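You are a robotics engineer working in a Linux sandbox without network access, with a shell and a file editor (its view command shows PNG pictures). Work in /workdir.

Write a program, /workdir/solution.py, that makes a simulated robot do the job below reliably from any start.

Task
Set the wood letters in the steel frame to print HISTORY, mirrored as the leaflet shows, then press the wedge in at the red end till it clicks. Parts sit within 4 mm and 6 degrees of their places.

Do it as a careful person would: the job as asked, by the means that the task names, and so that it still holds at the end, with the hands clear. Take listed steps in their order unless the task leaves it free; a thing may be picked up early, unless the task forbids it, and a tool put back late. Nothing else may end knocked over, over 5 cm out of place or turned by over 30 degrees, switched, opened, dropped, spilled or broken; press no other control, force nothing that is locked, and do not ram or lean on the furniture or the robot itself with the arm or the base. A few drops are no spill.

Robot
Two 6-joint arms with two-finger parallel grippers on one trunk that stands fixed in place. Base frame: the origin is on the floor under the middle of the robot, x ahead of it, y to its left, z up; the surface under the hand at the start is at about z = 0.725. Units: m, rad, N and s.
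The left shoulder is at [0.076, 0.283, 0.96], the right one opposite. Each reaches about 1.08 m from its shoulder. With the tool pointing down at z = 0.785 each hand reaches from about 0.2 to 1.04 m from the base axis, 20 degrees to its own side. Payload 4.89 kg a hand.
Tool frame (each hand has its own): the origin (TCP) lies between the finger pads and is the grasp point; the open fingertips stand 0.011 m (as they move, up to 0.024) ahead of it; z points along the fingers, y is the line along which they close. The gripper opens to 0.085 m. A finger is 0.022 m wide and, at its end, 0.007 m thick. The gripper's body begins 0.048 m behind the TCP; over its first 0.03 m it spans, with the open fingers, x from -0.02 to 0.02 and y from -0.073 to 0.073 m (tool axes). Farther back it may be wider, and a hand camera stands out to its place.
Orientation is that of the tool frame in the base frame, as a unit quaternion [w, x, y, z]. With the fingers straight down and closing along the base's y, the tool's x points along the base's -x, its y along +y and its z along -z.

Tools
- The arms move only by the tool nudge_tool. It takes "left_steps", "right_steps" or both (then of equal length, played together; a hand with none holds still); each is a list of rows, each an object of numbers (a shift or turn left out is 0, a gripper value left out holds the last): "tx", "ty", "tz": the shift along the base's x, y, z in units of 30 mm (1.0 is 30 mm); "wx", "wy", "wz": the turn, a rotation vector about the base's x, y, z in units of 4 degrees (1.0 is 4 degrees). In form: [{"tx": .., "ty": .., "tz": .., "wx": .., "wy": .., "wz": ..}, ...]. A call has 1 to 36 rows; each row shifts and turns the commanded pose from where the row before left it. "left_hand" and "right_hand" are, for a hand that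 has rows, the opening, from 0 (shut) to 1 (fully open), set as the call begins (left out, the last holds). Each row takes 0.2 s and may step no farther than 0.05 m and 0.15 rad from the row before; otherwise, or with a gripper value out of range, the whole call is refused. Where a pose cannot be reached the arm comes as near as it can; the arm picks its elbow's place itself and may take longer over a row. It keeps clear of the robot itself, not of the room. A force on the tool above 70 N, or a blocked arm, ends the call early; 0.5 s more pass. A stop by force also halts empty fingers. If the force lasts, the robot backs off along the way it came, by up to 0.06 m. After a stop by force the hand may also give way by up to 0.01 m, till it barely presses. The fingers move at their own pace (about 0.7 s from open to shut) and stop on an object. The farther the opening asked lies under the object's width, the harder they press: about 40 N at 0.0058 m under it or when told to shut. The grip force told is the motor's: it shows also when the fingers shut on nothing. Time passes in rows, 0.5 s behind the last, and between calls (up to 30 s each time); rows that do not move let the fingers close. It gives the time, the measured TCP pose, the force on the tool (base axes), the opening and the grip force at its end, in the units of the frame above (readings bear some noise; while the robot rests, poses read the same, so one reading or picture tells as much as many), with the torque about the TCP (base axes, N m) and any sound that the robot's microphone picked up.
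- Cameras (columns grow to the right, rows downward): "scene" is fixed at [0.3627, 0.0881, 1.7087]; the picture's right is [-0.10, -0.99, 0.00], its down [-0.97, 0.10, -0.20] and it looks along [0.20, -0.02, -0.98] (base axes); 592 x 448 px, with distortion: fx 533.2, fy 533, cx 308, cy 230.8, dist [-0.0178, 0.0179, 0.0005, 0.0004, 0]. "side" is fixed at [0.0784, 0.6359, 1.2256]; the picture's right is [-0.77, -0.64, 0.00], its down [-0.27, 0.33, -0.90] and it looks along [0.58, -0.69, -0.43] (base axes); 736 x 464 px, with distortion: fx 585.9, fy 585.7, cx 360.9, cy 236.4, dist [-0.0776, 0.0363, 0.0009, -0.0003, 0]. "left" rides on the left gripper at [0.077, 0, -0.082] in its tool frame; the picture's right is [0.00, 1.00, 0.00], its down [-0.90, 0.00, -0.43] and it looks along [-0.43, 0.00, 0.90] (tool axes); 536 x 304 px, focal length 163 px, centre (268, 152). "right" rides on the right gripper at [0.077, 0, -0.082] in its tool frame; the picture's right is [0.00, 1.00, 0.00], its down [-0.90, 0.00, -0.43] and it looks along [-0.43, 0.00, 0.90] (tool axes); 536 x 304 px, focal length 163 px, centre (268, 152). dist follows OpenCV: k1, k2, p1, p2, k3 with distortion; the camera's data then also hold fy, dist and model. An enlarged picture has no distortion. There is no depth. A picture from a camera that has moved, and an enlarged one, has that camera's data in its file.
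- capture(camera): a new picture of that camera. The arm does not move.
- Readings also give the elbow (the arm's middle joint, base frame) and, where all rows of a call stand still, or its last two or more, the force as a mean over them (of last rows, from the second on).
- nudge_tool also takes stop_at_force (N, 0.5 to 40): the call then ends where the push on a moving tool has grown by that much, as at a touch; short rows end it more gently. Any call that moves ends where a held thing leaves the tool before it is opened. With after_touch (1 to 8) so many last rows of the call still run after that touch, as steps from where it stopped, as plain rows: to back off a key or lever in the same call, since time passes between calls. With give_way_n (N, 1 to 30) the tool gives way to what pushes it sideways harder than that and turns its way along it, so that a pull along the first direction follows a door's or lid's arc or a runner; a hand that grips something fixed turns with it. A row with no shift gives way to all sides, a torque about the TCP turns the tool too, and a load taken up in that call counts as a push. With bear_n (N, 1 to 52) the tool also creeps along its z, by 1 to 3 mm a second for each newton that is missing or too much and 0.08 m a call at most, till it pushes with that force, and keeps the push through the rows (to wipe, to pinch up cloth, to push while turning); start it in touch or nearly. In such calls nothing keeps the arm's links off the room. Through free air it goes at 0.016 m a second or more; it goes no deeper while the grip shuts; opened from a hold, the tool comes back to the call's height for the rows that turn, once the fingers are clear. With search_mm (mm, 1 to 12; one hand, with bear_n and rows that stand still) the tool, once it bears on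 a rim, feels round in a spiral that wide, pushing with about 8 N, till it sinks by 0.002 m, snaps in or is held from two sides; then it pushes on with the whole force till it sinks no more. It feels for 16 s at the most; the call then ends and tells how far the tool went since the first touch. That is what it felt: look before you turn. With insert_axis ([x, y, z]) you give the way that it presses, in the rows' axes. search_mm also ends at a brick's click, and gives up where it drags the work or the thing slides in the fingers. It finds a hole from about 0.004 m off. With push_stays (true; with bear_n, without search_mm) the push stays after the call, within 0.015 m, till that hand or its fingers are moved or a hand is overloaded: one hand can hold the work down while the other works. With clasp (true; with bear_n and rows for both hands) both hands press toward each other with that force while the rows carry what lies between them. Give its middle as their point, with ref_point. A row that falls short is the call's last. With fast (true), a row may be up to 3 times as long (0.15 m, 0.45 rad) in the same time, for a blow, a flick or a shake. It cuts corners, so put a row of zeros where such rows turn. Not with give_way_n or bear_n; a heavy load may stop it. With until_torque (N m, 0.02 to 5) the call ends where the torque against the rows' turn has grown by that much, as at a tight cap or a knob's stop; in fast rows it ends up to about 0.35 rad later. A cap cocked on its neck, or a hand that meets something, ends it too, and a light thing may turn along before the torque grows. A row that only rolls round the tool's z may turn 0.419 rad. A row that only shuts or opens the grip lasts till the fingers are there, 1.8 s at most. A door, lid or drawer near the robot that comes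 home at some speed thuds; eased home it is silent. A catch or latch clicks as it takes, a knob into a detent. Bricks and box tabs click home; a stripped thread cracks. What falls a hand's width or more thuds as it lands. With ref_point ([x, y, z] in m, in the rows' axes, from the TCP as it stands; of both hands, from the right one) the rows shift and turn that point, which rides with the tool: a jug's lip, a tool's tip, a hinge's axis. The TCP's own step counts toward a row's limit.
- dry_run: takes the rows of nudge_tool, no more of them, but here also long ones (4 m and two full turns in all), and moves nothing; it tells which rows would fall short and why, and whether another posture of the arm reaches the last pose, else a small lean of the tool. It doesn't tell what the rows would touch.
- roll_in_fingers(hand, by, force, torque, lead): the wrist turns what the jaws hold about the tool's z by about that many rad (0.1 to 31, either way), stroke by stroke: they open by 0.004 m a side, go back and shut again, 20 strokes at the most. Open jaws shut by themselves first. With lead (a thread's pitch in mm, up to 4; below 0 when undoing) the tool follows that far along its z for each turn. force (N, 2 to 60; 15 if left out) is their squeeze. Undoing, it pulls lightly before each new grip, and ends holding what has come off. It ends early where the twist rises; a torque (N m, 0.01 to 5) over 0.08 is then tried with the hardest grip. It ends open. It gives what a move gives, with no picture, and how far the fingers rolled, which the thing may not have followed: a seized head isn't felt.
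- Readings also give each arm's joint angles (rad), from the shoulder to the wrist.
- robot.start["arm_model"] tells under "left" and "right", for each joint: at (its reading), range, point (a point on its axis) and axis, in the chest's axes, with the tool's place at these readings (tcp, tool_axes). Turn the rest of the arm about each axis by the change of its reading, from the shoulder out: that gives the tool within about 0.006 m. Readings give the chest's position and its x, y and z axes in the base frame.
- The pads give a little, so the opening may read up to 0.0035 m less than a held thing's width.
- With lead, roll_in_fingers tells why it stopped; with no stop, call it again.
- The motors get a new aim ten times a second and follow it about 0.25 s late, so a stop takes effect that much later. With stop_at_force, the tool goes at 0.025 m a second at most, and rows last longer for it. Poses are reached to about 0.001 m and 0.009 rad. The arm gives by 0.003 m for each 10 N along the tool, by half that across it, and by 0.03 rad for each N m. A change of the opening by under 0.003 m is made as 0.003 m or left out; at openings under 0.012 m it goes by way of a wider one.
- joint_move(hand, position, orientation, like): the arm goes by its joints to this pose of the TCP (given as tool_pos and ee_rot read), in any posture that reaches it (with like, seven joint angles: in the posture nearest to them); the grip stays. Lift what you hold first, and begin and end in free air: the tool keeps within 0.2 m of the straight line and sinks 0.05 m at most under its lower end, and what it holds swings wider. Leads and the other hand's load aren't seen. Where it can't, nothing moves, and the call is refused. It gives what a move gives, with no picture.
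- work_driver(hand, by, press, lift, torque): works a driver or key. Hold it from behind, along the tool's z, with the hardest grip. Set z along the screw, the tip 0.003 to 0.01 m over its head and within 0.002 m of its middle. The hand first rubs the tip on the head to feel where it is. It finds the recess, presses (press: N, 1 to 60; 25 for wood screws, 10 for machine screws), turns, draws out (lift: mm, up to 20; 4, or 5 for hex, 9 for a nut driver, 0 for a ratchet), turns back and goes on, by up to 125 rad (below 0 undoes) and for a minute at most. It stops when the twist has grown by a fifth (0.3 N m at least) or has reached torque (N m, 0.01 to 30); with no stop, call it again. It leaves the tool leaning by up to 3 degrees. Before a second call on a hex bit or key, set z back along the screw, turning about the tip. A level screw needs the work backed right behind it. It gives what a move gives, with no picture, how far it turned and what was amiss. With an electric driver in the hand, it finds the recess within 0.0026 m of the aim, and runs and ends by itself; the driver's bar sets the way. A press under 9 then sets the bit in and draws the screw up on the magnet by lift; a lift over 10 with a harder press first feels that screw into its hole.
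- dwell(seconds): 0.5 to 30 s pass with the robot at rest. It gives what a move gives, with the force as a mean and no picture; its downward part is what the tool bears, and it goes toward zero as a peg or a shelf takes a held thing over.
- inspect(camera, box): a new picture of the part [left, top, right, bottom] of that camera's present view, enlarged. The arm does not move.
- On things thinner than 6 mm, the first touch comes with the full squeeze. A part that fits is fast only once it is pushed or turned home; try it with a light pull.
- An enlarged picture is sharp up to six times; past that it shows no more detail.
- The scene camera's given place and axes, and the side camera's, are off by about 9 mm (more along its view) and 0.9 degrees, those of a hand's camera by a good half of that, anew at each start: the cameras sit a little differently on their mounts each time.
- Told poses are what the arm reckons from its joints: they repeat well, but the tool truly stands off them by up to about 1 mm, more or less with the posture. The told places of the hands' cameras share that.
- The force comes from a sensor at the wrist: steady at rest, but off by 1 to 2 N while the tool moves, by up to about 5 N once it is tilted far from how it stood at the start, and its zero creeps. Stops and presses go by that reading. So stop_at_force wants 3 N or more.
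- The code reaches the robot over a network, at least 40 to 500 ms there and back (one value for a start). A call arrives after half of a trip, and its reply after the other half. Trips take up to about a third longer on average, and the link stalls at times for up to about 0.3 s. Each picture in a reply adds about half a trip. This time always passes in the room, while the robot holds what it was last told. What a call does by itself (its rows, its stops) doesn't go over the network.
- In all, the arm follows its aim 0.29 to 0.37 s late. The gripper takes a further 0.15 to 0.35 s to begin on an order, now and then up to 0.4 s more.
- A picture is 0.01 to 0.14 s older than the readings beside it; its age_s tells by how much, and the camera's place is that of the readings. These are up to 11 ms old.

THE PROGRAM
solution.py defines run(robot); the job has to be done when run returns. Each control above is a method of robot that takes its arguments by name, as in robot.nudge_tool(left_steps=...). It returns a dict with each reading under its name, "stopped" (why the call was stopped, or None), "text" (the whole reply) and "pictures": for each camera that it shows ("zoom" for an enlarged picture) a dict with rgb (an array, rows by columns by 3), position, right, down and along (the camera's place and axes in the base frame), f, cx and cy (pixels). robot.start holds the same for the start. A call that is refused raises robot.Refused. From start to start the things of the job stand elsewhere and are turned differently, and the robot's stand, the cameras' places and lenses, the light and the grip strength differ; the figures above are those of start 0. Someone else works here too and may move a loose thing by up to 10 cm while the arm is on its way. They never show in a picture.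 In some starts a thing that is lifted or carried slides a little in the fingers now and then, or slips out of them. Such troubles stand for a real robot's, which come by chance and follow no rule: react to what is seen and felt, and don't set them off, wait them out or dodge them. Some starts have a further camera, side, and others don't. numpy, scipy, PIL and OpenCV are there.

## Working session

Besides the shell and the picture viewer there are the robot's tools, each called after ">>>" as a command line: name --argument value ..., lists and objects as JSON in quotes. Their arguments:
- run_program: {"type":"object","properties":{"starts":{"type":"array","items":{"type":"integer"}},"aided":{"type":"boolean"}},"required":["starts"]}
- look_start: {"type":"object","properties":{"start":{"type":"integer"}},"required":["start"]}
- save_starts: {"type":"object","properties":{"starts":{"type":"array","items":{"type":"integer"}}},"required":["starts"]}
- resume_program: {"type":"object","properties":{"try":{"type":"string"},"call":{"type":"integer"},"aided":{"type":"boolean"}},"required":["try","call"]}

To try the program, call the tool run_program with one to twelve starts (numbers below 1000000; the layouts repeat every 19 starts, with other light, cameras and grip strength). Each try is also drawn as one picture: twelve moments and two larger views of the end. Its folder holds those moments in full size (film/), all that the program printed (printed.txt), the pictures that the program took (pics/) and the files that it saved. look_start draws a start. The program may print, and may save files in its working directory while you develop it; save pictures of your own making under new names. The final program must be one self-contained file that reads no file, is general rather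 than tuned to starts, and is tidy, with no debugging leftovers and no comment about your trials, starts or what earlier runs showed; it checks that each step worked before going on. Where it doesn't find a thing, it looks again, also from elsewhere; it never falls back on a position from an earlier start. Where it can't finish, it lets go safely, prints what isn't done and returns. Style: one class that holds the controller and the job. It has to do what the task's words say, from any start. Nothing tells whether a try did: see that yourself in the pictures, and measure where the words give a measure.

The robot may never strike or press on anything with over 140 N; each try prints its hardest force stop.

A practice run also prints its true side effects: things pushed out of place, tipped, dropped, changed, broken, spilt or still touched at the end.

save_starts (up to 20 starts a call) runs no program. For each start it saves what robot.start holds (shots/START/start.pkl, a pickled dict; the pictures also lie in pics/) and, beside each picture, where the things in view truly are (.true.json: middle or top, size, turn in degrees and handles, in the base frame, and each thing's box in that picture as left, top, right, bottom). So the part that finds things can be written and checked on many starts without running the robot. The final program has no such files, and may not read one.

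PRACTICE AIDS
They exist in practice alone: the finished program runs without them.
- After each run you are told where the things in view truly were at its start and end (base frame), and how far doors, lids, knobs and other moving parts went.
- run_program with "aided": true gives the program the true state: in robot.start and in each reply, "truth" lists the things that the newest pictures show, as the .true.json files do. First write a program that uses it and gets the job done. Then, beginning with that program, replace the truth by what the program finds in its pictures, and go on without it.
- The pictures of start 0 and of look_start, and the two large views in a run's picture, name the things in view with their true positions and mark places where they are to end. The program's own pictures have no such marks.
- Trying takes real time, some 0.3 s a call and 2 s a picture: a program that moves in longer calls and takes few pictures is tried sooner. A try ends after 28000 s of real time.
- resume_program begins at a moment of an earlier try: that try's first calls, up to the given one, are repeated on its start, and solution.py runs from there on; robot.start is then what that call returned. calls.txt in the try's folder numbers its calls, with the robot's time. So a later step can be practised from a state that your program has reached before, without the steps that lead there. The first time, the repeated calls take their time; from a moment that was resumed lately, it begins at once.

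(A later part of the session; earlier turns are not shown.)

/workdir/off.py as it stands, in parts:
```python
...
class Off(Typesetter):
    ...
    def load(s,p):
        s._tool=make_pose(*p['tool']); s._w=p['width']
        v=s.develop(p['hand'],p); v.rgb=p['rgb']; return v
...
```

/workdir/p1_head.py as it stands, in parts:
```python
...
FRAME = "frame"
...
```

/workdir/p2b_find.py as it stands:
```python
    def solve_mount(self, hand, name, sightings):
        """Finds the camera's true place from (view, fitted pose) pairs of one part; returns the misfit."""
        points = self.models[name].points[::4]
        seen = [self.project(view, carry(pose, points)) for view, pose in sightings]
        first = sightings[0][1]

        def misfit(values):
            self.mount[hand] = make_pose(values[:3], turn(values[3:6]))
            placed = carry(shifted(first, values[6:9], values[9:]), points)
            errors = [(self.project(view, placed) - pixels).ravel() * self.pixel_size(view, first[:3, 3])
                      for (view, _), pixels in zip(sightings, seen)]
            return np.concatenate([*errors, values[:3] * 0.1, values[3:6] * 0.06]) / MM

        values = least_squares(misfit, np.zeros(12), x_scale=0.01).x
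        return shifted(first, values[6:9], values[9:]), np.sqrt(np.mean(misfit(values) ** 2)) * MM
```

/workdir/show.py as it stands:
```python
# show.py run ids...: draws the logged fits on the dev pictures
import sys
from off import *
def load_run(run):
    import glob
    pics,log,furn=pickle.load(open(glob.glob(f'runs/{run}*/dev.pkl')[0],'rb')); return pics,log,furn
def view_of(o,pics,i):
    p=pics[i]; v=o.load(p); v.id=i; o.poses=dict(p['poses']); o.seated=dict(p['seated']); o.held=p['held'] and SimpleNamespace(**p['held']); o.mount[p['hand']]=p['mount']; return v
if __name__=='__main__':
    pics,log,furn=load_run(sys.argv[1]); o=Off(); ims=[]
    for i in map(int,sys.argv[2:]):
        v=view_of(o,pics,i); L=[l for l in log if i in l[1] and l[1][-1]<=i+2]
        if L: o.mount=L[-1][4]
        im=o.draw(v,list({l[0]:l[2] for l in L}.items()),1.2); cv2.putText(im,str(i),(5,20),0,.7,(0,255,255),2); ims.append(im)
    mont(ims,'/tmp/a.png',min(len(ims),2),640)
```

View /tmp/a.png

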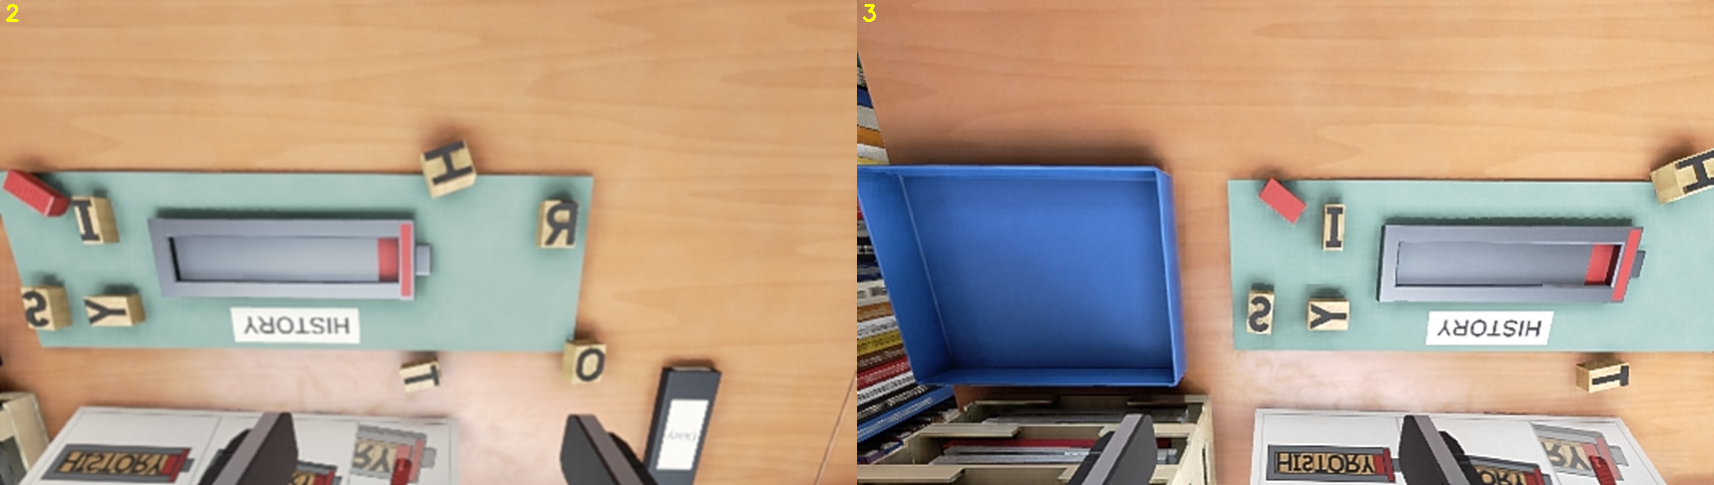

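```bash
cd /workdir && cat > m6.py <<'EOF'
import sys,glob
from show import *
rows=[]
for run in sorted(sum([glob.glob(f'runs/{k}_start*') for k in sys.argv[1:]],[])):
    try: pics,log,furn=pickle.load(open(run+'/dev.pkl','rb'))
    except Exception: continue
    for a,b in zip(log,log[1:]):
        if a[0]==b[0] and a[0]!=FRAME and len(a[1])==1 and len(b[1])>1 and b[1][-1]==a[1][0] and a[0] in pics[a[1][0]]['poses']:
            p=pics[a[1][0]]; known=p['poses'][a[0]]
            rows.append((np.linalg.norm((a[2]-known)[:2,3])*1000,(a[2]-known)[2,3]*1000,a[3],b[3],known[2,3]*1000,a[2][2,3]*1000,b[2][2,3]*1000,run[5:],a[0],len(b[1])))
rows.sort(reverse=True); print(len(rows))
for r in rows[:12]: print(*[f'{x:.2f}' if isinstance(x,float) else x for x in r])
print('lowest known'); 
for r in sorted(rows,key=lambda r:r[4])[:10]: print(*[f'{x:.2f}' if isinstance(x,float) else x for x in r])
EOF
python m6.py 017 018 022 023 027 028 029 033; grep -E " T v" runs/033_start57/log.txt | grep -v "\] 0\.[1-4]" | cut -c1-130 | head; grep -h mount runs/0{27,28,29,33}*/log.txt | awk '{$1=$1};1' | cut -c1-70
```

```text
301
2.33 -4.11 0.74 0.56 742.84 738.73 740.47 033_start57 O 4
2.26 -2.99 0.75 0.52 735.37 732.38 734.79 018_start51 I 4
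1.82 -1.89 0.71 0.71 738.26 736.37 737.96 033_start54 I 4
1.80 0.76 0.79 0.68 735.72 736.48 738.50 028_start35 T 2
1.80 -0.62 0.73 0.63 735.10 734.48 735.47 029_start94 wedge 4
1.70 -0.74 0.77 0.67 739.01 738.26 739.31 033_start57 O 4
1.68 -1.09 0.80 0.71 733.57 732.48 733.89 033_start54 I 4
1.58 -0.78 0.39 0.34 734.03 733.25 733.33 018_start51 I 4
1.55 3.74 0.85 0.81 741.16 744.90 741.48 017_start59 H 5
1.45 0.71 0.82 0.74 739.93 740.64 741.63 029_start94 I 2
1.40 0.44 0.82 0.64 749.44 749.89 752.00 023_start20 S 2
1.33 1.29 0.85 0.77 741.63 742.92 743.41 023_start20 T 2
lowest known
0.66 -0.02 0.82 0.69 731.20 731.17 732.88 033_start57 T 2
0.08 0.34 0.86 0.85 732.36 732.70 732.49 023_start20 T 2
1.26 -0.31 0.84 0.74 732.37 732.06 733.06 029_start131 I 4
0.45 0.54 0.84 0.82 732.69 733.23 733.92 023_start20 S 2
0.77 0.32 0.83 0.79 732.93 733.24 734.25 023_start20 S 2
0.14 0.20 0.83 0.83 732.97 733.17 733.26 023_start20 S 2
0.12 0.29 0.84 0.84 733.01 733.29 733.09 023_start20 S 2
0.41 0.41 0.86 0.85 733.17 733.58 733.74 029_start131 I 2
0.53 0.94 0.83 0.78 733.29 734.23 734.73 033_start52 S 2
0.63 1.46 0.81 0.62 733.36 734.83 735.99 023_start24 I 2
    search(0.3s) T v[20] 0.81 [720.8 172.3 730.9] yaw 13.2 up [0.01  0.007 1.   ]
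    search(0.3s) T v[49] 0.80 [720.6 171.9 731. ] yaw 13.3 up [0.01 0.01 1.  ]
    search(0.3s) T v[70] 0.81 [720.6 171.8 731.2] yaw 13.4 up [0.01  0.012 1.   ]
    fit T v[89] 0.82 [720.9 172.4 731.2] yaw 13.2 up [0.01  0.002 1.   ]
    fit T v[70, 89] 0.69 [719.8 172.2 732.9] yaw 13.8 up [0.008 0.03  1.   ]
    search(0.2s) T v[90] 0.66 [602.8 -35.7 791.2] yaw -89.7 up [-0.025  0.007  1.   ]
    search(0.3s) T v[91] 0.81 [603.1  24.4 740.9] yaw -90.4 up [-0.009  0.013  1.   ]
    fit T v[93] 0.72 [602.   24.6 741.1] yaw -90.9 up [-0.001  0.002  1.   ]
    search(0.0s) T v[93] 0.71 [601.9  25.  742.2] yaw -90.8 up [-0.001  0.002  1.   ]
    fit T v[115] 0.83 [602.3  24.3 745.1] yaw -90.3 up [-0.001  0.002  1.   ]
mount right [-1.7 3.7 2.4] [ 0.14 0.01 -0.12] misfit 0.171
mount left [ 1.5 3.1 -4.2] [-0.13 -0.32 -0.2 ] misfit 0.132
mount right [-0.8 4.9 4.6] [0.06 0.41 0.1 ] misfit 0.143
mount left [ 7.3 -2.9 0.8] [-0.32 -0.3 -0.32] misfit 0.122
mount right [-2.9 -1.6 6.8] [0. 0.16 0.51] misfit 0.156
mount left [-3. -2. 0.4] [ 0.55 -0.03 0.07] misfit 0.14
mount right [ 1.2 -0.5 1.6] [ 0.92 0.06 -0.02] misfit 0.123
mount left [ -4.1 5.7 -11.1] [ 0.11 -0.11 -0.47] misfit 0.163
mount right [-0.7 1.2 16.2] [0.36 0.29 0.18] misfit 0.166
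mount left [ 3.1 -1.2 -0.2] [-0.65 0.17 0.35] misfit 0.123
mount right [ 2.3 -1.4 4.3] [ 0.13 -0.04 -0.09] misfit 0.145
mount left [ 6.4 -1. -0.2] [ 0.04 -0.37 -0.24] misfit 0.109
mount right [1.1 0.4 4.9] [ 0.19 -0.05 -0.08] misfit 0.123
mount left [ 2.4 2.8 -1.6] [0.33 0.04 0.57] misfit 0.194
mount right [ 0.6 -0.4 2.5] [-0.12 0.68 -0.02] misfit 0.185
mount left [-5.2 4.4 1.8] [ 0.26 0.07 -0.03] misfit 0.126
mount right [-0.5 -3.9 1.9] [ 0.7 -0.01 0.2 ] misfit 0.143
mount left [-1.8 0.8 -5.3] [ 0.27 0.16 -0.36] misfit 0.114
mount right [ 5.8 -2. 11.1] [ 0.34 -0.51 -0.03] misfit 0.196
mount left [-2.3 -5.4 -2.4] [ 0.15 -0.36 -0.21] misfit 0.116
mount right [-2.7 6.8 -6.4] [-0.22 -0.08 -0.05] misfit 0.167
mount left [0.7 0.8 0.2] [ 0.26 -0.2 -0.04] misfit 0.169
mount right [-0.1 0.6 8.8] [ 1.18 -0.05 -0.38] misfit 0.195
mount left [-2. -1.3 -7.6] [ 0.55 0.54 -0.28] misfit 0.151
mount right [0.9 5.6 2.8] [ 0.43 -0.29 -0.43] misfit 0.175
mount left [ 4.7 5.1 -10.1] [-0.06 -0.06 -0.09] misfit 0.18
mount right [-1. 1.2 -0.8] [-0.25 0.2 -0.18] misfit 0.154
mount left [-2.4 3.5 -7.3] [ 0.38 -0.45 -0.62] misfit 0.184
mount right [ 1.3 0.1 -16. ] [ 0.49 0.54 -0.07] misfit 0.153
mount left [-0.5 1.7 -0.6] [ 0.71 -0.01 -0.11] misfit 0.193
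```

```bash
cd /workdir && ls && grep -n "DESK + 6" p*.py && cat build.sh
```

```text
build.sh
c12.npy
cal.py
col.py
dev.py
dev1.py
dev2.py
dev3.py
ed.py
f1.py
f2.py
f3.py
fault.py
fault2.py
fault3.py
g1.py
k1.py
k2.py
k3.py
l1.py
l2.py
l3.py
l4.py
l5.py
l6.py
m1.py
m2.py
m3.py
m4.py
m5.py
m6.py
meas.py
meas2.py
meas3.py
mont.py
off.py
p1_head.py
p2_see.py
p2b_find.py
p2c_study.py
p2d_survey.py
p3_move.py
p4_job.py
p5_run.py
pics
runs
shots
show.py
solution.py
start0
t1.py
t10.py
t2.py
t3.py
t4.py
t5.py
t6.py
t7.py
t8.py
t9.py
tr.py
w1.py
w2.py
w3.py
w4.py
w5.py
xp.py
p2c_study.py:70:        return (red == (name == WEDGE) and (red or blank or axis_up(pose)[2] > 0) and pose[2, 3] > DESK + 6 * MM
#!/bin/bash
# build.sh [extra files]: concatenates the parts into solution.py
cd /workdir; cat p1_head.py p2_see.py p2b_find.py p2c_study.py p2d_survey.py p3_move.py p4_job.py $(ls p5_run.py 2>/dev/null) "$@" > solution.py; python -m pyflakes solution.py 2>/dev/null; python -c "import solution"
```

```bash
cd /workdir && cat p1_head.py p2_see.py
```

```text
"""Sets the wood letters HISTORY in the steel frame and locks them with the red wedge.

Everything is measured with the hand cameras, by fitting edge models of the parts to enlarged
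pictures. Poses are 4 x 4 matrices in the base frame; units are m, rad and N.
"""
import re
from copy import copy
from functools import lru_cache
from itertools import product
from types import SimpleNamespace

import cv2
import numpy as np
from scipy.optimize import least_squares
from scipy.spatial.transform import Rotation

MM = 0.001
DEG = np.pi / 180
X, Y, Z = np.eye(3)

# A part's origin is the middle of its body; x runs along the line of type, y to the head of the
# letter and z out of its face.
WORD = "HISTORY"
WEDGE = "wedge"
PARTS = (*WORD, WEDGE)
WIDTH = {name: mm * MM for name, mm in zip(PARTS, (32, 18, 24, 26, 34, 30, 28, 20))}
LENGTH, BODY, RELIEF = 40 * MM, 20.4 * MM, 3 * MM
REVERSIBLE = ("H", "I", "S", "O", WEDGE)

# The frame's origin is under the middle of its slot; the red end lies toward -x.
FRAME = "frame"
SLOT = np.array([107.3, 20.45]) * MM
OUTSIDE = SLOT + 16 * MM
FLOOR, RIM = 4 * MM, 14 * MM
STRIPE = np.array([[-120.6, -33.6], [-110.4, 33.6]]) * MM
PATCH = np.array([[-106.9, -20.0], [-86.9, 20.0]]) * MM

DESK, BOARD = 0.725, 0.731
TRAY_HEIGHT, LEAFLET_SLOPE = 45 * MM, 63 * DEG
WORK_AREA = np.array([[0.30, -0.56], [0.86, 0.56]])
# Where a hand stands to look over the desk: x, y to its own side, and tilt.
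OVERVIEWS = ((0.64, 0.18, 8 * DEG), (0.55, 0.09, 16 * DEG), (0.66, 0.29, 4 * DEG), (0.58, 0.24, 12 * DEG))
NEAR_OVERVIEW = (0.53, 0.03, 8 * DEG)
MOST_STEPS = 45

SIDE = {"left": 1, "right": -1}
FULL_OPENING = 0.085
PAD_WIDTH = 22 * MM
TRAVEL_HEIGHT = 0.815
PARKING = np.array([0.40, 0.48, 0.95])
WRIST_LINK, WRIST_TO_TCP, ARM_STRETCH, TWIST_LIMIT = 0.1, 0.242, 0.80, 2.95
TIP_OVER_FOOT = 12 * MM         # keeps the fingers above the frame's rim
ENOUGH_ROOM, AMPLE_ROOM = 2.5 * MM, 5 * MM
SIDE_GIVE = 0.17 * MM           # per newton across the tool
ROW_SHIFT, ROW_TURN, ROWS_PER_CALL = 30 * MM, 4 * DEG, 36

# Pictures are held as (log brightness, log red/green, log blue/green). These mixtures of the three
# rise across the outline of a letter's inked face, into red paint, and from the desk to bare wood.
OFF_INK, REDNESS, GREEN = np.array([(0.35, 1, -1), (0, 1, 1), (1, -1 / 3, -1 / 3)], np.float32)
PLAIN_EDGE, INK_EDGE, RED_EDGE = range(3)

# How far a fit may stray from its guess (m, rad).
ANY_WAY = (0.01, 0.01, 0.01, 0.3, 0.3, 0.3)
SAME_LEVEL = (1e-3, 1e-3, 1e-6, 1e-5, 1e-5, 0.02)
SIDEWAYS_ONLY = (1e-6, 1e-3, 1e-6, 1e-5, 1e-5, 0.02)
SAME_TILT = (1e-3, 1e-3, 2e-3, 1e-5, 1e-5, 0.02)
BETWEEN_PADS = (0.01, 0.01, 0.01, 1e-5, 0.3, 1e-5)


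class Setback(Exception):
    """A step has failed in a way that a new look and a new attempt can mend."""


class Unfinished(Exception):
    """The job cannot be carried on."""


def make_pose(position=(0, 0, 0), axes=np.eye(3)):
    pose = np.eye(4)
    pose[:3, :3], pose[:3, 3] = axes, position
    return pose


def turn(vector):
    return Rotation.from_rotvec(vector).as_matrix()


def turn_between(start, end):
    """The rotation vector that takes one pose's axes to another's."""
    return Rotation.from_matrix(end[:3, :3] @ start[:3, :3].T).as_rotvec()


def swing(start, end):
    """The shortest rotation vector that takes one direction to another."""
    axis = np.cross(start, end)
    return axis / max(np.linalg.norm(axis), 1e-9) * np.arctan2(np.linalg.norm(axis), start @ end)


def shifted(pose, shift=(0, 0, 0), rotation=(0, 0, 0)):
    """The pose shifted, and turned about its own origin, in base axes."""
    return make_pose(pose[:3, 3] + shift, turn(rotation) @ pose[:3, :3])


def carry(pose, points):
    return points @ pose[:3, :3].T + pose[:3, 3]


def wrap(angle):
    return (angle + np.pi) % (2 * np.pi) - np.pi


def heading(pose):
    return np.arctan2(pose[1, 0], pose[0, 0])


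def pointing_down(yaw, tilt=0.0):
    """Tool axes with the fingers down; a positive tilt lifts the camera."""
    return turn(yaw * Z) @ np.diag([-1.0, 1.0, -1.0]) @ turn(tilt * Y)


def grid(*axes):
    return np.stack(np.meshgrid(*axes, indexing="ij"), -1).reshape(-1, len(axes)).astype(float)


def spread(limit, step):
    count = int(limit / step + 1e-6)
    return np.arange(-count, count + 1) * step


def rectangle(low, high):
    return [(low[0], low[1]), (high[0], low[1]), (high[0], high[1]), (low[0], high[1])]


def box(low, high):
    """A box as its pose and its half sizes."""
    low, high = np.array(low, float), np.array(high, float)
    return make_pose((low + high) / 2), np.abs(high - low) / 2


def box_distance(points, solid):
    """How far each point lies outside the box; negative inside it."""
    pose, half = solid
    over = np.abs((points - pose[:3, 3]) @ pose[:3, :3]) - half
    return np.linalg.norm(np.maximum(over, 0), axis=-1) + np.minimum(over.max(-1), 0)


def box_points(solids):
    """Points spread over the faces of the boxes, their corners among them."""
    clouds = []
    for pose, half in solids:
        shares = grid(*(np.linspace(-1, 1, int(np.sqrt(h / MM) * 1.5) + 1) for h in half))
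        clouds.append(carry(pose, shares[np.abs(shares).max(1) == 1] * half))
    return np.concatenate(clouds)


def hidden(points, eye, solids):
    """Which points have one of the boxes between them and the eye."""
    result = np.zeros(len(points), bool)
    for pose, half in solids:
        start = (points - pose[:3, 3]) @ pose[:3, :3]
        way = (eye - points) @ pose[:3, :3] + 1e-12
        ends = (-half - start) / way, (half - start) / way
        enter, leave = np.minimum(*ends).max(1), np.maximum(*ends).min(1)
        result |= (enter < leave) & (leave > 0) & (enter < 1)
    return result


def glyph_outlines(letter):
    """The outlines of a letter's mirrored face, each running with the ink on its left."""
    def arc(centre, radii, first, last):
        angles = np.radians(np.linspace(first, last, abs(last - first) // 15 + 1))
        return [tuple(p) for p in centre + radii * np.c_[np.cos(angles), np.sin(angles)]]

    def with_half_turn(points):
        return points + [(-x, -y) for x, y in points]

    def with_mirror(points):
        return points + [(-x, y) for x, y in points[::-1]]

    outlines = {
        "H": [with_mirror([(8, -3.25), (8, -18), (14.5, -18), (14.5, 18), (8, 18), (8, 3.25)])],
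        "I": [with_mirror([(7.5, -18), (7.5, -11.5), (3.25, -11.5), (3.25, 11.5), (7.5, 11.5), (7.5, 18)])],
        "S": [with_half_turn(arc((0, 7.375), (10.5, 10.625), -90, 160) + arc((0, 7.375), (4, 4.125), 160, -90))],
        "T": [with_mirror([(3.25, -18), (3.25, 11.5), (11.5, 11.5), (11.5, 18)])],
        "O": [with_half_turn(arc((0, 4), (15.5, 14), 0, 180)), with_half_turn(arc((0, 4), (9, 7.5), 180, 0))],
        "R": [[(-13.5, -18), (-6, -18), (1.9, -4.5), (7, -4.5), (7, -18), (13.5, -18), (13.5, 18)]
              + arc((-2.25, 6.75), (11.25, 11.25), 90, 253),
              [(7, 11.5), (7, 2)] + arc((-2.25, 6.75), (4.75, 4.75), 270, 90)],
        "Y": [with_mirror([(3.25, -18), (3.25, -3), (12.75, 18), (5.6, 18), (0, 5.5)])],
    }
    return [np.array(outline) * MM for outline in outlines[letter]]


def edge_points(start, end, face, other_face, kind, spacing):
    """Rows of (point, direction, the normals of the two faces that meet there, kind of edge)."""
    length = np.linalg.norm(end - start)
    count = int(round(length / spacing))
    return [np.r_[start + (end - start) * (k + 0.5) / count, (end - start) / length, face, other_face, kind]
            for k in range(count)]


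def outline_edges(outline, height, kind=PLAIN_EDGE, spacing=2 * MM):
    """Edge points round a level outline that faces up."""
    corners = np.c_[outline, np.full(len(outline), height)]
    rows = []
    for start, end in zip(corners, np.roll(corners, -1, 0)):
        if np.any(start != end):
            outward = np.cross(end - start, Z) / np.linalg.norm(end - start)
            rows += edge_points(start, end, Z, outward, kind, spacing)
    return rows


def body_edges(levels, spacing=3 * MM):
    """Edge points of a body that is given by its half width, half length and z at each level, from the foot up."""
    rings = np.array([[(*corner, z) for corner in rectangle((-x, -y), (x, y))] for x, y, z in levels])
    sides, rises = np.roll(rings, -1, 1) - rings, np.diff(rings, axis=0)
    flanks = np.cross(sides[:-1], rises)
    flanks /= np.linalg.norm(flanks, axis=2, keepdims=True)
    faces = np.concatenate([[[-Z] * 4], flanks, [[Z] * 4]])
    rows = []
    for level, k in product(range(len(rings)), range(4)):
        corner = rings[level, k]
        rows += edge_points(corner, corner + sides[level, k], *faces[level:level + 2, k], PLAIN_EDGE, spacing)
        if level < len(rises):
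            rows += edge_points(corner, corner + rises[level, k], *flanks[level, [k - 1, k]], PLAIN_EDGE, spacing)
    return rows


def build_model(name):
    """The edges of a part or of the frame, and the boxes that it fills."""
    if name == FRAME:
        rows = outline_edges(rectangle(*STRIPE), RIM, RED_EDGE)
        rows += [row for row in outline_edges(rectangle(*PATCH), FLOOR, RED_EDGE) if row[9] > 0.5]
        for half, height, sense in ((OUTSIDE, RIM - MM, 1), (OUTSIDE - MM, RIM, 1),
                                    (SLOT + 1.5 * MM, RIM, -1), (SLOT, RIM - 1.5 * MM, -1)):
            rows += outline_edges(rectangle(-half, half)[::sense], height, spacing=4 * MM)
        solids = [box((*-OUTSIDE, 0), (*OUTSIDE, FLOOR)),
                  box((-OUTSIDE[0] - 16 * MM, -13 * MM, 0), (-OUTSIDE[0], 13 * MM, 9 * MM))]
        for sign in (-1, 1):
            solids += [box((-OUTSIDE[0], sign * SLOT[1], 0), (OUTSIDE[0], sign * OUTSIDE[1], RIM)),
                       box((sign * SLOT[0], -OUTSIDE[1], 0), (sign * OUTSIDE[0], OUTSIDE[1], RIM))]
        cores = [(pose, half - 1.6 * MM) for pose, half in solids]
    else:
        half = size_of(name) / 2
        if name == WEDGE:
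            levels = (7, 18.6, -10.3), (10.1, 20.2, -3.3), (10.1, 20.2, 9.2), (9.3, 19.4, 10.3)
            rows = body_edges(np.array(levels) * MM)
            solids, cores = [box(-half, half)], []
        else:
            rows = body_edges((half + 0.1 * MM * (X + Y)) * [(1, 1, -1), (1, 1, 1)])
            for outline in glyph_outlines(name):
                rows += outline_edges(outline, BODY / 2 + RELIEF, INK_EDGE, 1.5 * MM)
            solids, cores = [box(-half, half + RELIEF * Z)], [box(0.3 * MM - half, half - 0.3 * MM)]
    rows = np.array(rows)
    return SimpleNamespace(points=rows[:, :3], along=rows[:, 3:6], face=rows[:, 6:9], other_face=rows[:, 9:12],
                           kind=rows[:, 12].astype(int), solids=solids, cores=cores)


def paint(outlines, low, high, pixel):
    """A picture of filled outlines over a rectangle, with x along its columns and y along its rows."""
    size = np.round((np.array(high) - low) / pixel).astype(int)
    corner = (np.array(low) + high - size * pixel) / 2
    fine = np.zeros(size[::-1] * 8, np.float32)
    cv2.fillPoly(fine, [np.round((np.array(o) - corner) / pixel * 8).astype(np.int32) for o in outlines], 1)
    return cv2.GaussianBlur(cv2.resize(fine, tuple(size.tolist()), interpolation=cv2.INTER_AREA), (0, 0), 0.7)


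def mostly(findings):
    return 2 * sum(findings) > len(findings)


def best_fit(fits):
    return max(fits, key=lambda fit: fit[1])


def borne_out(name, pose, score, expected=False):
    """Whether a fit has found enough of the model's edges; fewer will do where the thing is known to be."""
    inked = score > 0 and name in WORD and axis_up(pose)[2] > 0
    anywhere, where_expected = (0.4, 0.33) if name == FRAME else (0.6, 0.46) if inked else (0.52, 0.38)
    return score >= (where_expected if expected else anywhere)


def size_of(name):
    return np.array([WIDTH[name], LENGTH, BODY])


def ways_round(name):
    """The turns about its face at which a part looks as it should."""
    return (0, np.pi) if name in REVERSIBLE else (0,)


def axis_up(pose):
    """The part's own axis that points most nearly up."""
    index = np.abs(pose[2, :3]).argmax()
    return np.eye(3)[index] * np.sign(pose[2, index])


def resting(name, place, up, yaw, level=BOARD):
    """The pose of a part that rests on a level surface with this axis of its own up."""
    axes = turn(yaw * Z) @ turn(swing(up, Z) if up[2] > -1 else np.pi * Y)
    return make_pose((*place[:2], level + np.abs(up) @ size_of(name) / 2), axes)


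def leaning(poses, angle):
    """Each pose as it is, and tipped by the angle over each of its four sides."""
    axes = (0 * X, X, -X, Y, -Y, Z, -Z) if angle else (0 * X,)
    return [pose @ make_pose(axes=turn(angle * axis)) for pose in poses for axis in axes if not axis @ axis_up(pose)]


def make_grasp(name, up, closing, tip, lean=0.0, drawback=0.0):
    """A hold on a part, in its own axes: the fingers come from `up`, lean about `closing` and end at `tip`."""
    ahead, width = turn(lean * closing) @ -up, np.abs(closing) @ size_of(name)
    axes = np.column_stack([np.cross(closing, ahead), closing, ahead])
    tool = make_pose(tip - ahead * tip_reach(width), axes)
    return SimpleNamespace(tool=tool, grip=np.linalg.inv(tool), width=width, drawback=drawback)


def tip_reach(opening):
    """How far the fingertips stand ahead of the TCP."""
    return np.interp(opening, (0, 0.025, 0.04, 0.051, 0.07, 0.085), (23.7, 23.6, 22.0, 20.4, 16.0, 10.6)) * MM


def hand_solids(opening):
    """Boxes that enclose the gripper, its camera and the wrist, in the tool frame; the fingers come first."""
    tip, inner, solids = tip_reach(opening), opening / 2, []
    for half_width, thickness, first, last in ((11, 7, 0, 38), (9, 14, 8, 45), (14, 22, 40, 70)):
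        for sign in (-1, 1):
            solids.append(box((-half_width * MM, sign * inner, tip - last * MM),
                              (half_width * MM, sign * (inner + thickness * MM), tip - first * MM)))
    span = 0.062 + 0.011 * opening / FULL_OPENING
    return solids + [box((-0.02, -span, -0.078), (0.02, span, -0.048)),
                     box((-0.04, -0.045, -0.1), (0.04, 0.045, -0.078)),
                     box((-0.052, -0.052, -0.28), (0.052, 0.052, -0.1)),
                     box((0.058, -0.022, -0.122), (0.104, 0.022, -0.074))]


@lru_cache(maxsize=None)
def hand_points(opening):
    return box_points(hand_solids(opening))


class Typesetter:
    """The controller and the job."""

    def __init__(self, robot):
        self.robot = robot
        self.reading = robot.start
        self.models = {name: build_model(name) for name in (*PARTS, FRAME)}
        self.lens, self.mount, self.aim, self.shoulder = {}, {}, {}, {}
        for hand in SIDE:
            picture, arm = robot.start["pictures"][hand], robot.start["arm_model"][hand]
            self.lens[hand] = SimpleNamespace(
                f=picture["f"], centre=np.array([picture["cx"], picture["cy"]]),
                size=np.array(picture["rgb"].shape[1::-1]),
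                on_tool=np.linalg.inv(self.tool(hand)) @ self.told_camera(picture))
            self.mount[hand] = np.eye(4)    # the camera's true place, seen from its told one
            self.aim[hand] = self.tool(hand)
            pivot = np.array(arm["point"][0])
            self.shoulder[hand] = (pivot + robot.start["chest position"], (arm["tcp"] - pivot) @ arm["axis"][1])
        self.calibrated = set()
        self.wood_hue = {}      # bare wood as each hand's camera shows it
        self.moves_reckoned = dict.fromkeys(SIDE, 1)
        self.overviews = {}
        self.furniture = []     # boxes round the leaflet, the tray and the paper racks
        self.bumps = []         # boxes where the fingers met something that was not seen
        self.poses = {}         # where the frame and the loose parts are
        self.sightings = {}     # the views that each loose part's pose rests on
        self.seated = {}        # where the set parts are, in the frame's own axes
        self.held = None        # the part in a hand: name, hand, width and pose in the tool frame
        self.unchecked = None   # a part that has to be looked for, and where
        self.doubt_frame = False
        self.clicked = False

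    # ---------------------------------------------------------------- what is where

    def pose_of(self, name):
        if self.held and self.held.name == name:
            return self.tool(self.held.hand) @ self.held.grip
        if name in self.seated and FRAME in self.poses:
            return self.poses[FRAME] @ self.seated[name]
        return self.poses.get(name)

    def solids(self, without=()):
        """The boxes filled by the frame and the parts."""
        return [(self.pose_of(name) @ pose, half) for name, model in self.models.items()
                if name not in without and self.pose_of(name) is not None for pose, half in model.solids]

    # ---------------------------------------------------------------- pictures

    @staticmethod
    def told_camera(picture):
        axes = np.column_stack([picture["right"], picture["down"], picture["along"]])
        return make_pose(picture["position"], Rotation.from_matrix(axes).as_matrix())

    def snap(self, hand, centre, half_height):
        """An enlarged picture of a part of a hand camera's view, given in shares of the view's size."""
        size = self.lens[hand].size
        half = size * np.clip(half_height, 1 / 12, 1 / 2)
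        centre = np.clip(size * centre, half, size - half)
        corners = [int(round(value)) for value in (*(centre - half), *(centre + half))]
        return self.develop(hand, self.robot.inspect(camera=hand, box=corners)["pictures"]["zoom"])

    def develop(self, hand, picture):
        red, green, blue = cv2.split(np.log(cv2.GaussianBlur(picture["rgb"].astype(np.float32), (0, 0), 1) + 8))
        tool = self.tool(hand)
        return SimpleNamespace(
            hand=hand, told=self.told_camera(picture), f=picture["f"], size=np.array(red.shape[::-1]),
            centre=np.array([picture["cx"], picture["cy"]]),
            colour=np.dstack([(red + green + blue) / 3, red - green, blue - green]),
            fingers=[(tool @ pose, half) for pose, half in hand_solids(self.opening(hand))[:7]])

    def look(self, hand, point, radius):
        """An enlarged picture of what lies within the radius round the point."""
        lens = self.lens[hand]
        seen = carry(np.linalg.inv(self.tool(hand) @ lens.on_tool @ self.mount[hand]), point)
        scale = lens.f / max(seen[2], 0.01)
        return self.snap(hand, (lens.centre + scale * seen[:2]) / lens.size, scale * radius / lens.size[1])

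    def camera(self, view):
        return view.told @ self.mount[view.hand]

    def project(self, view, points):
        camera = self.camera(view)
        seen = (points - camera[:3, 3]) @ camera[:3, :3]
        return view.centre + view.f * seen[..., :2] / np.maximum(seen[..., 2:], 0.01)

    def pixel_size(self, view, point):
        camera = self.camera(view)
        return (point - camera[:3, 3]) @ camera[:3, 2] / view.f

    @staticmethod
    def sample(image, pixels):
        """The image's values at a table of pixel positions; zero outside it."""
        return np.concatenate([cv2.remap(image, rows.astype(np.float32), None, cv2.INTER_LINEAR)
                               for rows in np.array_split(pixels, len(pixels) // 30000 + 1)])

    def plan_view(self, view, image, height, pixel, yaw=0.0):
        """The image as it lies on a level plane, with each pixel's place and whether it was seen."""
        axes = turn(yaw * Z)[:2, :2]
        corners = np.array(rectangle(*WORK_AREA)) @ axes
        steps = [np.arange(low, high, pixel) for low, high in zip(corners.min(0), corners.max(0))]
        places = np.dstack(np.meshgrid(*steps)) @ axes.T
        pixels = self.project(view, np.dstack([places, np.full(places.shape[:2], height)]))
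        seen = np.all((pixels > 0) & (pixels < view.size - 1) & (places > WORK_AREA[0]) & (places < WORK_AREA[1]), 2)
        return self.sample(image, pixels), places, seen

    # ---------------------------------------------------------------- fitting the models

    def find_edges(self, name, view, pose, reach):
        """For each visible point of the model, the edges that cross its normal within the reach."""
        model, eye = self.models[name], self.camera(view)[:3, 3]
        points = carry(pose, model.points)
        toward = (eye - points) @ pose[:3, :3]
        toward /= np.linalg.norm(toward, axis=1)[:, None]
        facing, other_facing = (model.face * toward).sum(1), (model.other_face * toward).sum(1)
        pixels = self.project(view, points)
        visible = (np.maximum(facing, other_facing) > 0.1) & np.all((pixels > 4) & (pixels < view.size - 5), 1)
        others = [(place, half - 0.8 * MM) for place, half in self.solids((name, *self.seated) if name == FRAME
                                                                          else (name,))]
        if name == FRAME:
            others += [(pose @ self.seated[part] @ place, half) for part in self.seated
                       for place, half in self.models[part].solids]
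        others += [(pose @ place, half) for place, half in model.cores] + view.fingers
        visible[visible] = ~hidden(points[visible], eye, others)
        if visible.sum() < 8:
            return None

        points, pixels = points[visible], pixels[visible]
        along = self.project(view, points + 0.1 * MM * model.along[visible] @ pose[:3, :3].T) - pixels
        along /= np.linalg.norm(along, axis=1)[:, None]
        outward = np.c_[-along[:, 1], along[:, 0]]
        scale = self.pixel_size(view, points.mean(0))
        span = int(reach / scale) + 4
        offsets = np.arange(-span, span + 1)
        lines = np.clip(pixels[:, None] + offsets[:, None] * outward[:, None], 2, view.size - 3)
        profile = np.mean([self.sample(view.colour, lines + k * along[:, None]) for k in (-2, 0, 2)], 0)
        slope = np.gradient(profile, axis=1)

        kind = np.where(facing > 0.2, model.kind, PLAIN_EDGE)[visible]
        strength = np.linalg.norm(slope, axis=2) / 0.025
        strength[kind == INK_EDGE] = slope[kind == INK_EDGE] @ OFF_INK / 0.04
        strength[kind == RED_EDGE] = slope[kind == RED_EDGE] @ -REDNESS / 0.03
        before, peak, after = strength[:, :-2], strength[:, 1:-1], strength[:, 2:]
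        is_peak = (peak > before) & (peak >= after) & (peak > 0.4)
        bend = np.minimum(before - 2 * peak + after, -1e-6)
        return SimpleNamespace(
            view=view, points=model.points[visible], pixels=pixels, outward=outward, scale=scale, kind=kind,
            offset=offsets[1:-1] + is_peak * (before - after) / (2 * bend),
            weight=is_peak * peak ** 2 / (1 + peak ** 2))

    def pull(self, edges, pose, blur):
        """Each point's distance to the edges near it (pixels), their weight, and how the pose moves it."""
        points = carry(pose, edges.points)
        pixels = self.project(edges.view, points)
        gaps = edges.offset - ((pixels - edges.pixels) * edges.outward).sum(1)[:, None]
        weights = edges.weight * np.exp(-0.5 * (gaps / max(blur / edges.scale, 1.0)) ** 2)
        total = weights.sum(1)
        rates = np.column_stack([((self.project(edges.view, points + 1e-5 * axis) - pixels) * edges.outward).sum(1)
                                 for axis in (X, Y, Z)]) / 1e-5
        return ((weights * gaps).sum(1) / (total + 1e-9), np.minimum(total, 1),
                np.c_[rates, np.cross(points - pose[:3, 3], rates)])

    def fit(self, name, views, guess, reach=3 * MM, freedom=ANY_WAY, axes=np.eye(3)):
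        """The pose near the guess that lays the model on the views' edges, and the share of it that they bear out."""
        root = np.kron(np.eye(2), axes) / freedom
        pose, stiffness = guess, root @ root.T
        for blur in (reach / 2, reach / 4, 0.4 * MM, 0.25 * MM):
            found = [edges for view in views if (edges := self.find_edges(name, view, pose, 3 * blur))]
            if not found:
                return guess, 0.0
            for _ in range(6):
                matrix = stiffness.copy()
                vector = stiffness @ np.r_[guess[:3, 3] - pose[:3, 3], turn_between(pose, guess)]
                for edges in found:
                    gaps, weights, rates = self.pull(edges, pose, blur)
                    weights = weights * np.where(edges.kind == PLAIN_EDGE, 0.4, 1) / (1 + blur / edges.scale) ** 2
                    matrix += rates.T @ (rates * weights[:, None])
                    vector += rates.T @ (gaps * weights)
                step = np.linalg.solve(matrix, vector)
                pose = shifted(pose, step[:3], step[3:])
        support = np.concatenate([self.pull(edges, pose, 0.3 * MM)[1] for edges in found])
        return pose, support.sum() / (len(support) + 10)

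    def edge_field(self, view, blur):
        """The strength and doubled direction of a view's edges, smeared over so many pixels."""
        across, down = (cv2.Sobel(view.colour, -1, *order, scale=1 / 8) for order in ((1, 0), (0, 1)))
        xx, xy, yy = (across * across).sum(2), (across * down).sum(2), (down * down).sum(2)
        field = np.dstack([xx - yy, 2 * xy]) / (xx + yy + 0.04 ** 2)[..., None]
        return cv2.GaussianBlur(field, (0, 0), blur)

    def search(self, name, views, guesses, shifts, step, tries=4, wary=False, **options):
        """Tries every guess at every shift against the views' edges, and fits the most promising.

        A wary search gives no credit to a pose that is not plausible.
        """
        model = self.models[name]
        pick = slice(None, None, len(model.points) // 120 + 1)
        fields = [self.edge_field(view, max(0.5 * step / self.pixel_size(view, guesses[0][:3, 3]), 1))
                  for view in views]
        ranked = []
        for guess in guesses:
            points = carry(guess, model.points[pick])
            votes, count = np.zeros(len(shifts)), 10
            for view, field in zip(views, fields):
                toward = (self.camera(view)[:3, 3] - points) @ guess[:3, :3]
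                visible = (model.face[pick] * toward).sum(1) > 0
                visible |= (model.kind[pick] == PLAIN_EDGE) & ((model.other_face[pick] * toward).sum(1) > 0)
                if not visible.any():
                    continue
                ahead = points[visible] + 0.1 * MM * model.along[pick][visible] @ guess[:3, :3].T
                along = self.project(view, ahead) - self.project(view, points[visible])
                doubled = 2 * np.arctan2(along[:, 1], along[:, 0])
                values = self.sample(field, self.project(view, points[visible] + shifts[:, None]))
                votes -= values[..., 0] @ np.cos(doubled) + values[..., 1] @ np.sin(doubled)
                count += visible.sum()
            ranked.append((votes.max() / count, shifted(guess, shifts[votes.argmax()])))
        ranked.sort(key=lambda entry: -entry[0])
        fits = [self.fit(name, views, pose, reach=max(step, 2 * MM), **options) for _, pose in ranked[:tries]]
        return best_fit((pose, score if not wary or self.plausible(name, views, pose) else 0.0) for pose, score in fits)

    def match_patterns(self, view, image, height, patterns, pixel=1.5 * MM):
        """Where each pattern lies best on a level plane, as (correlation, name, pose)."""
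        if not patterns:
            return []
        blur = max(0.4 * pixel / self.pixel_size(view, [*WORK_AREA.mean(0), height]), 0.3)
        image = cv2.GaussianBlur(image, (0, 0), blur)
        matches = []
        for yaw in np.arange(0, np.pi, 7.5 * DEG):
            plan, places, seen = self.plan_view(view, image, height, pixel, yaw)
            plan += np.random.default_rng(0).normal(0, 0.03, plan.shape).astype(np.float32)
            for (name, shape), half_turns in product(patterns.items(), (0, 1)):
                if half_turns and name in REVERSIBLE:
                    continue
                pattern = np.rot90(paint(*shape, pixel), 2 * half_turns).copy()
                scores = cv2.matchTemplate(plan, pattern, cv2.TM_CCOEFF_NORMED)
                rows, columns = pattern.shape
                scores *= seen[rows // 2:, columns // 2:][:scores.shape[0], :scores.shape[1]]
                for _ in range(3):
                    _, score, _, (column, row) = cv2.minMaxLoc(scores)
                    middle = (places[row, column] + places[row + rows - 1, column + columns - 1]) / 2
                    pose = make_pose((*middle, height), turn((yaw + half_turns * np.pi) * Z))
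                    matches.append((score, name, pose @ make_pose((*-np.add(*shape[1:]) / 2, 0))))
                    cv2.circle(scores, (column, row), int(0.025 / pixel), 0, -1)
        return matches
```

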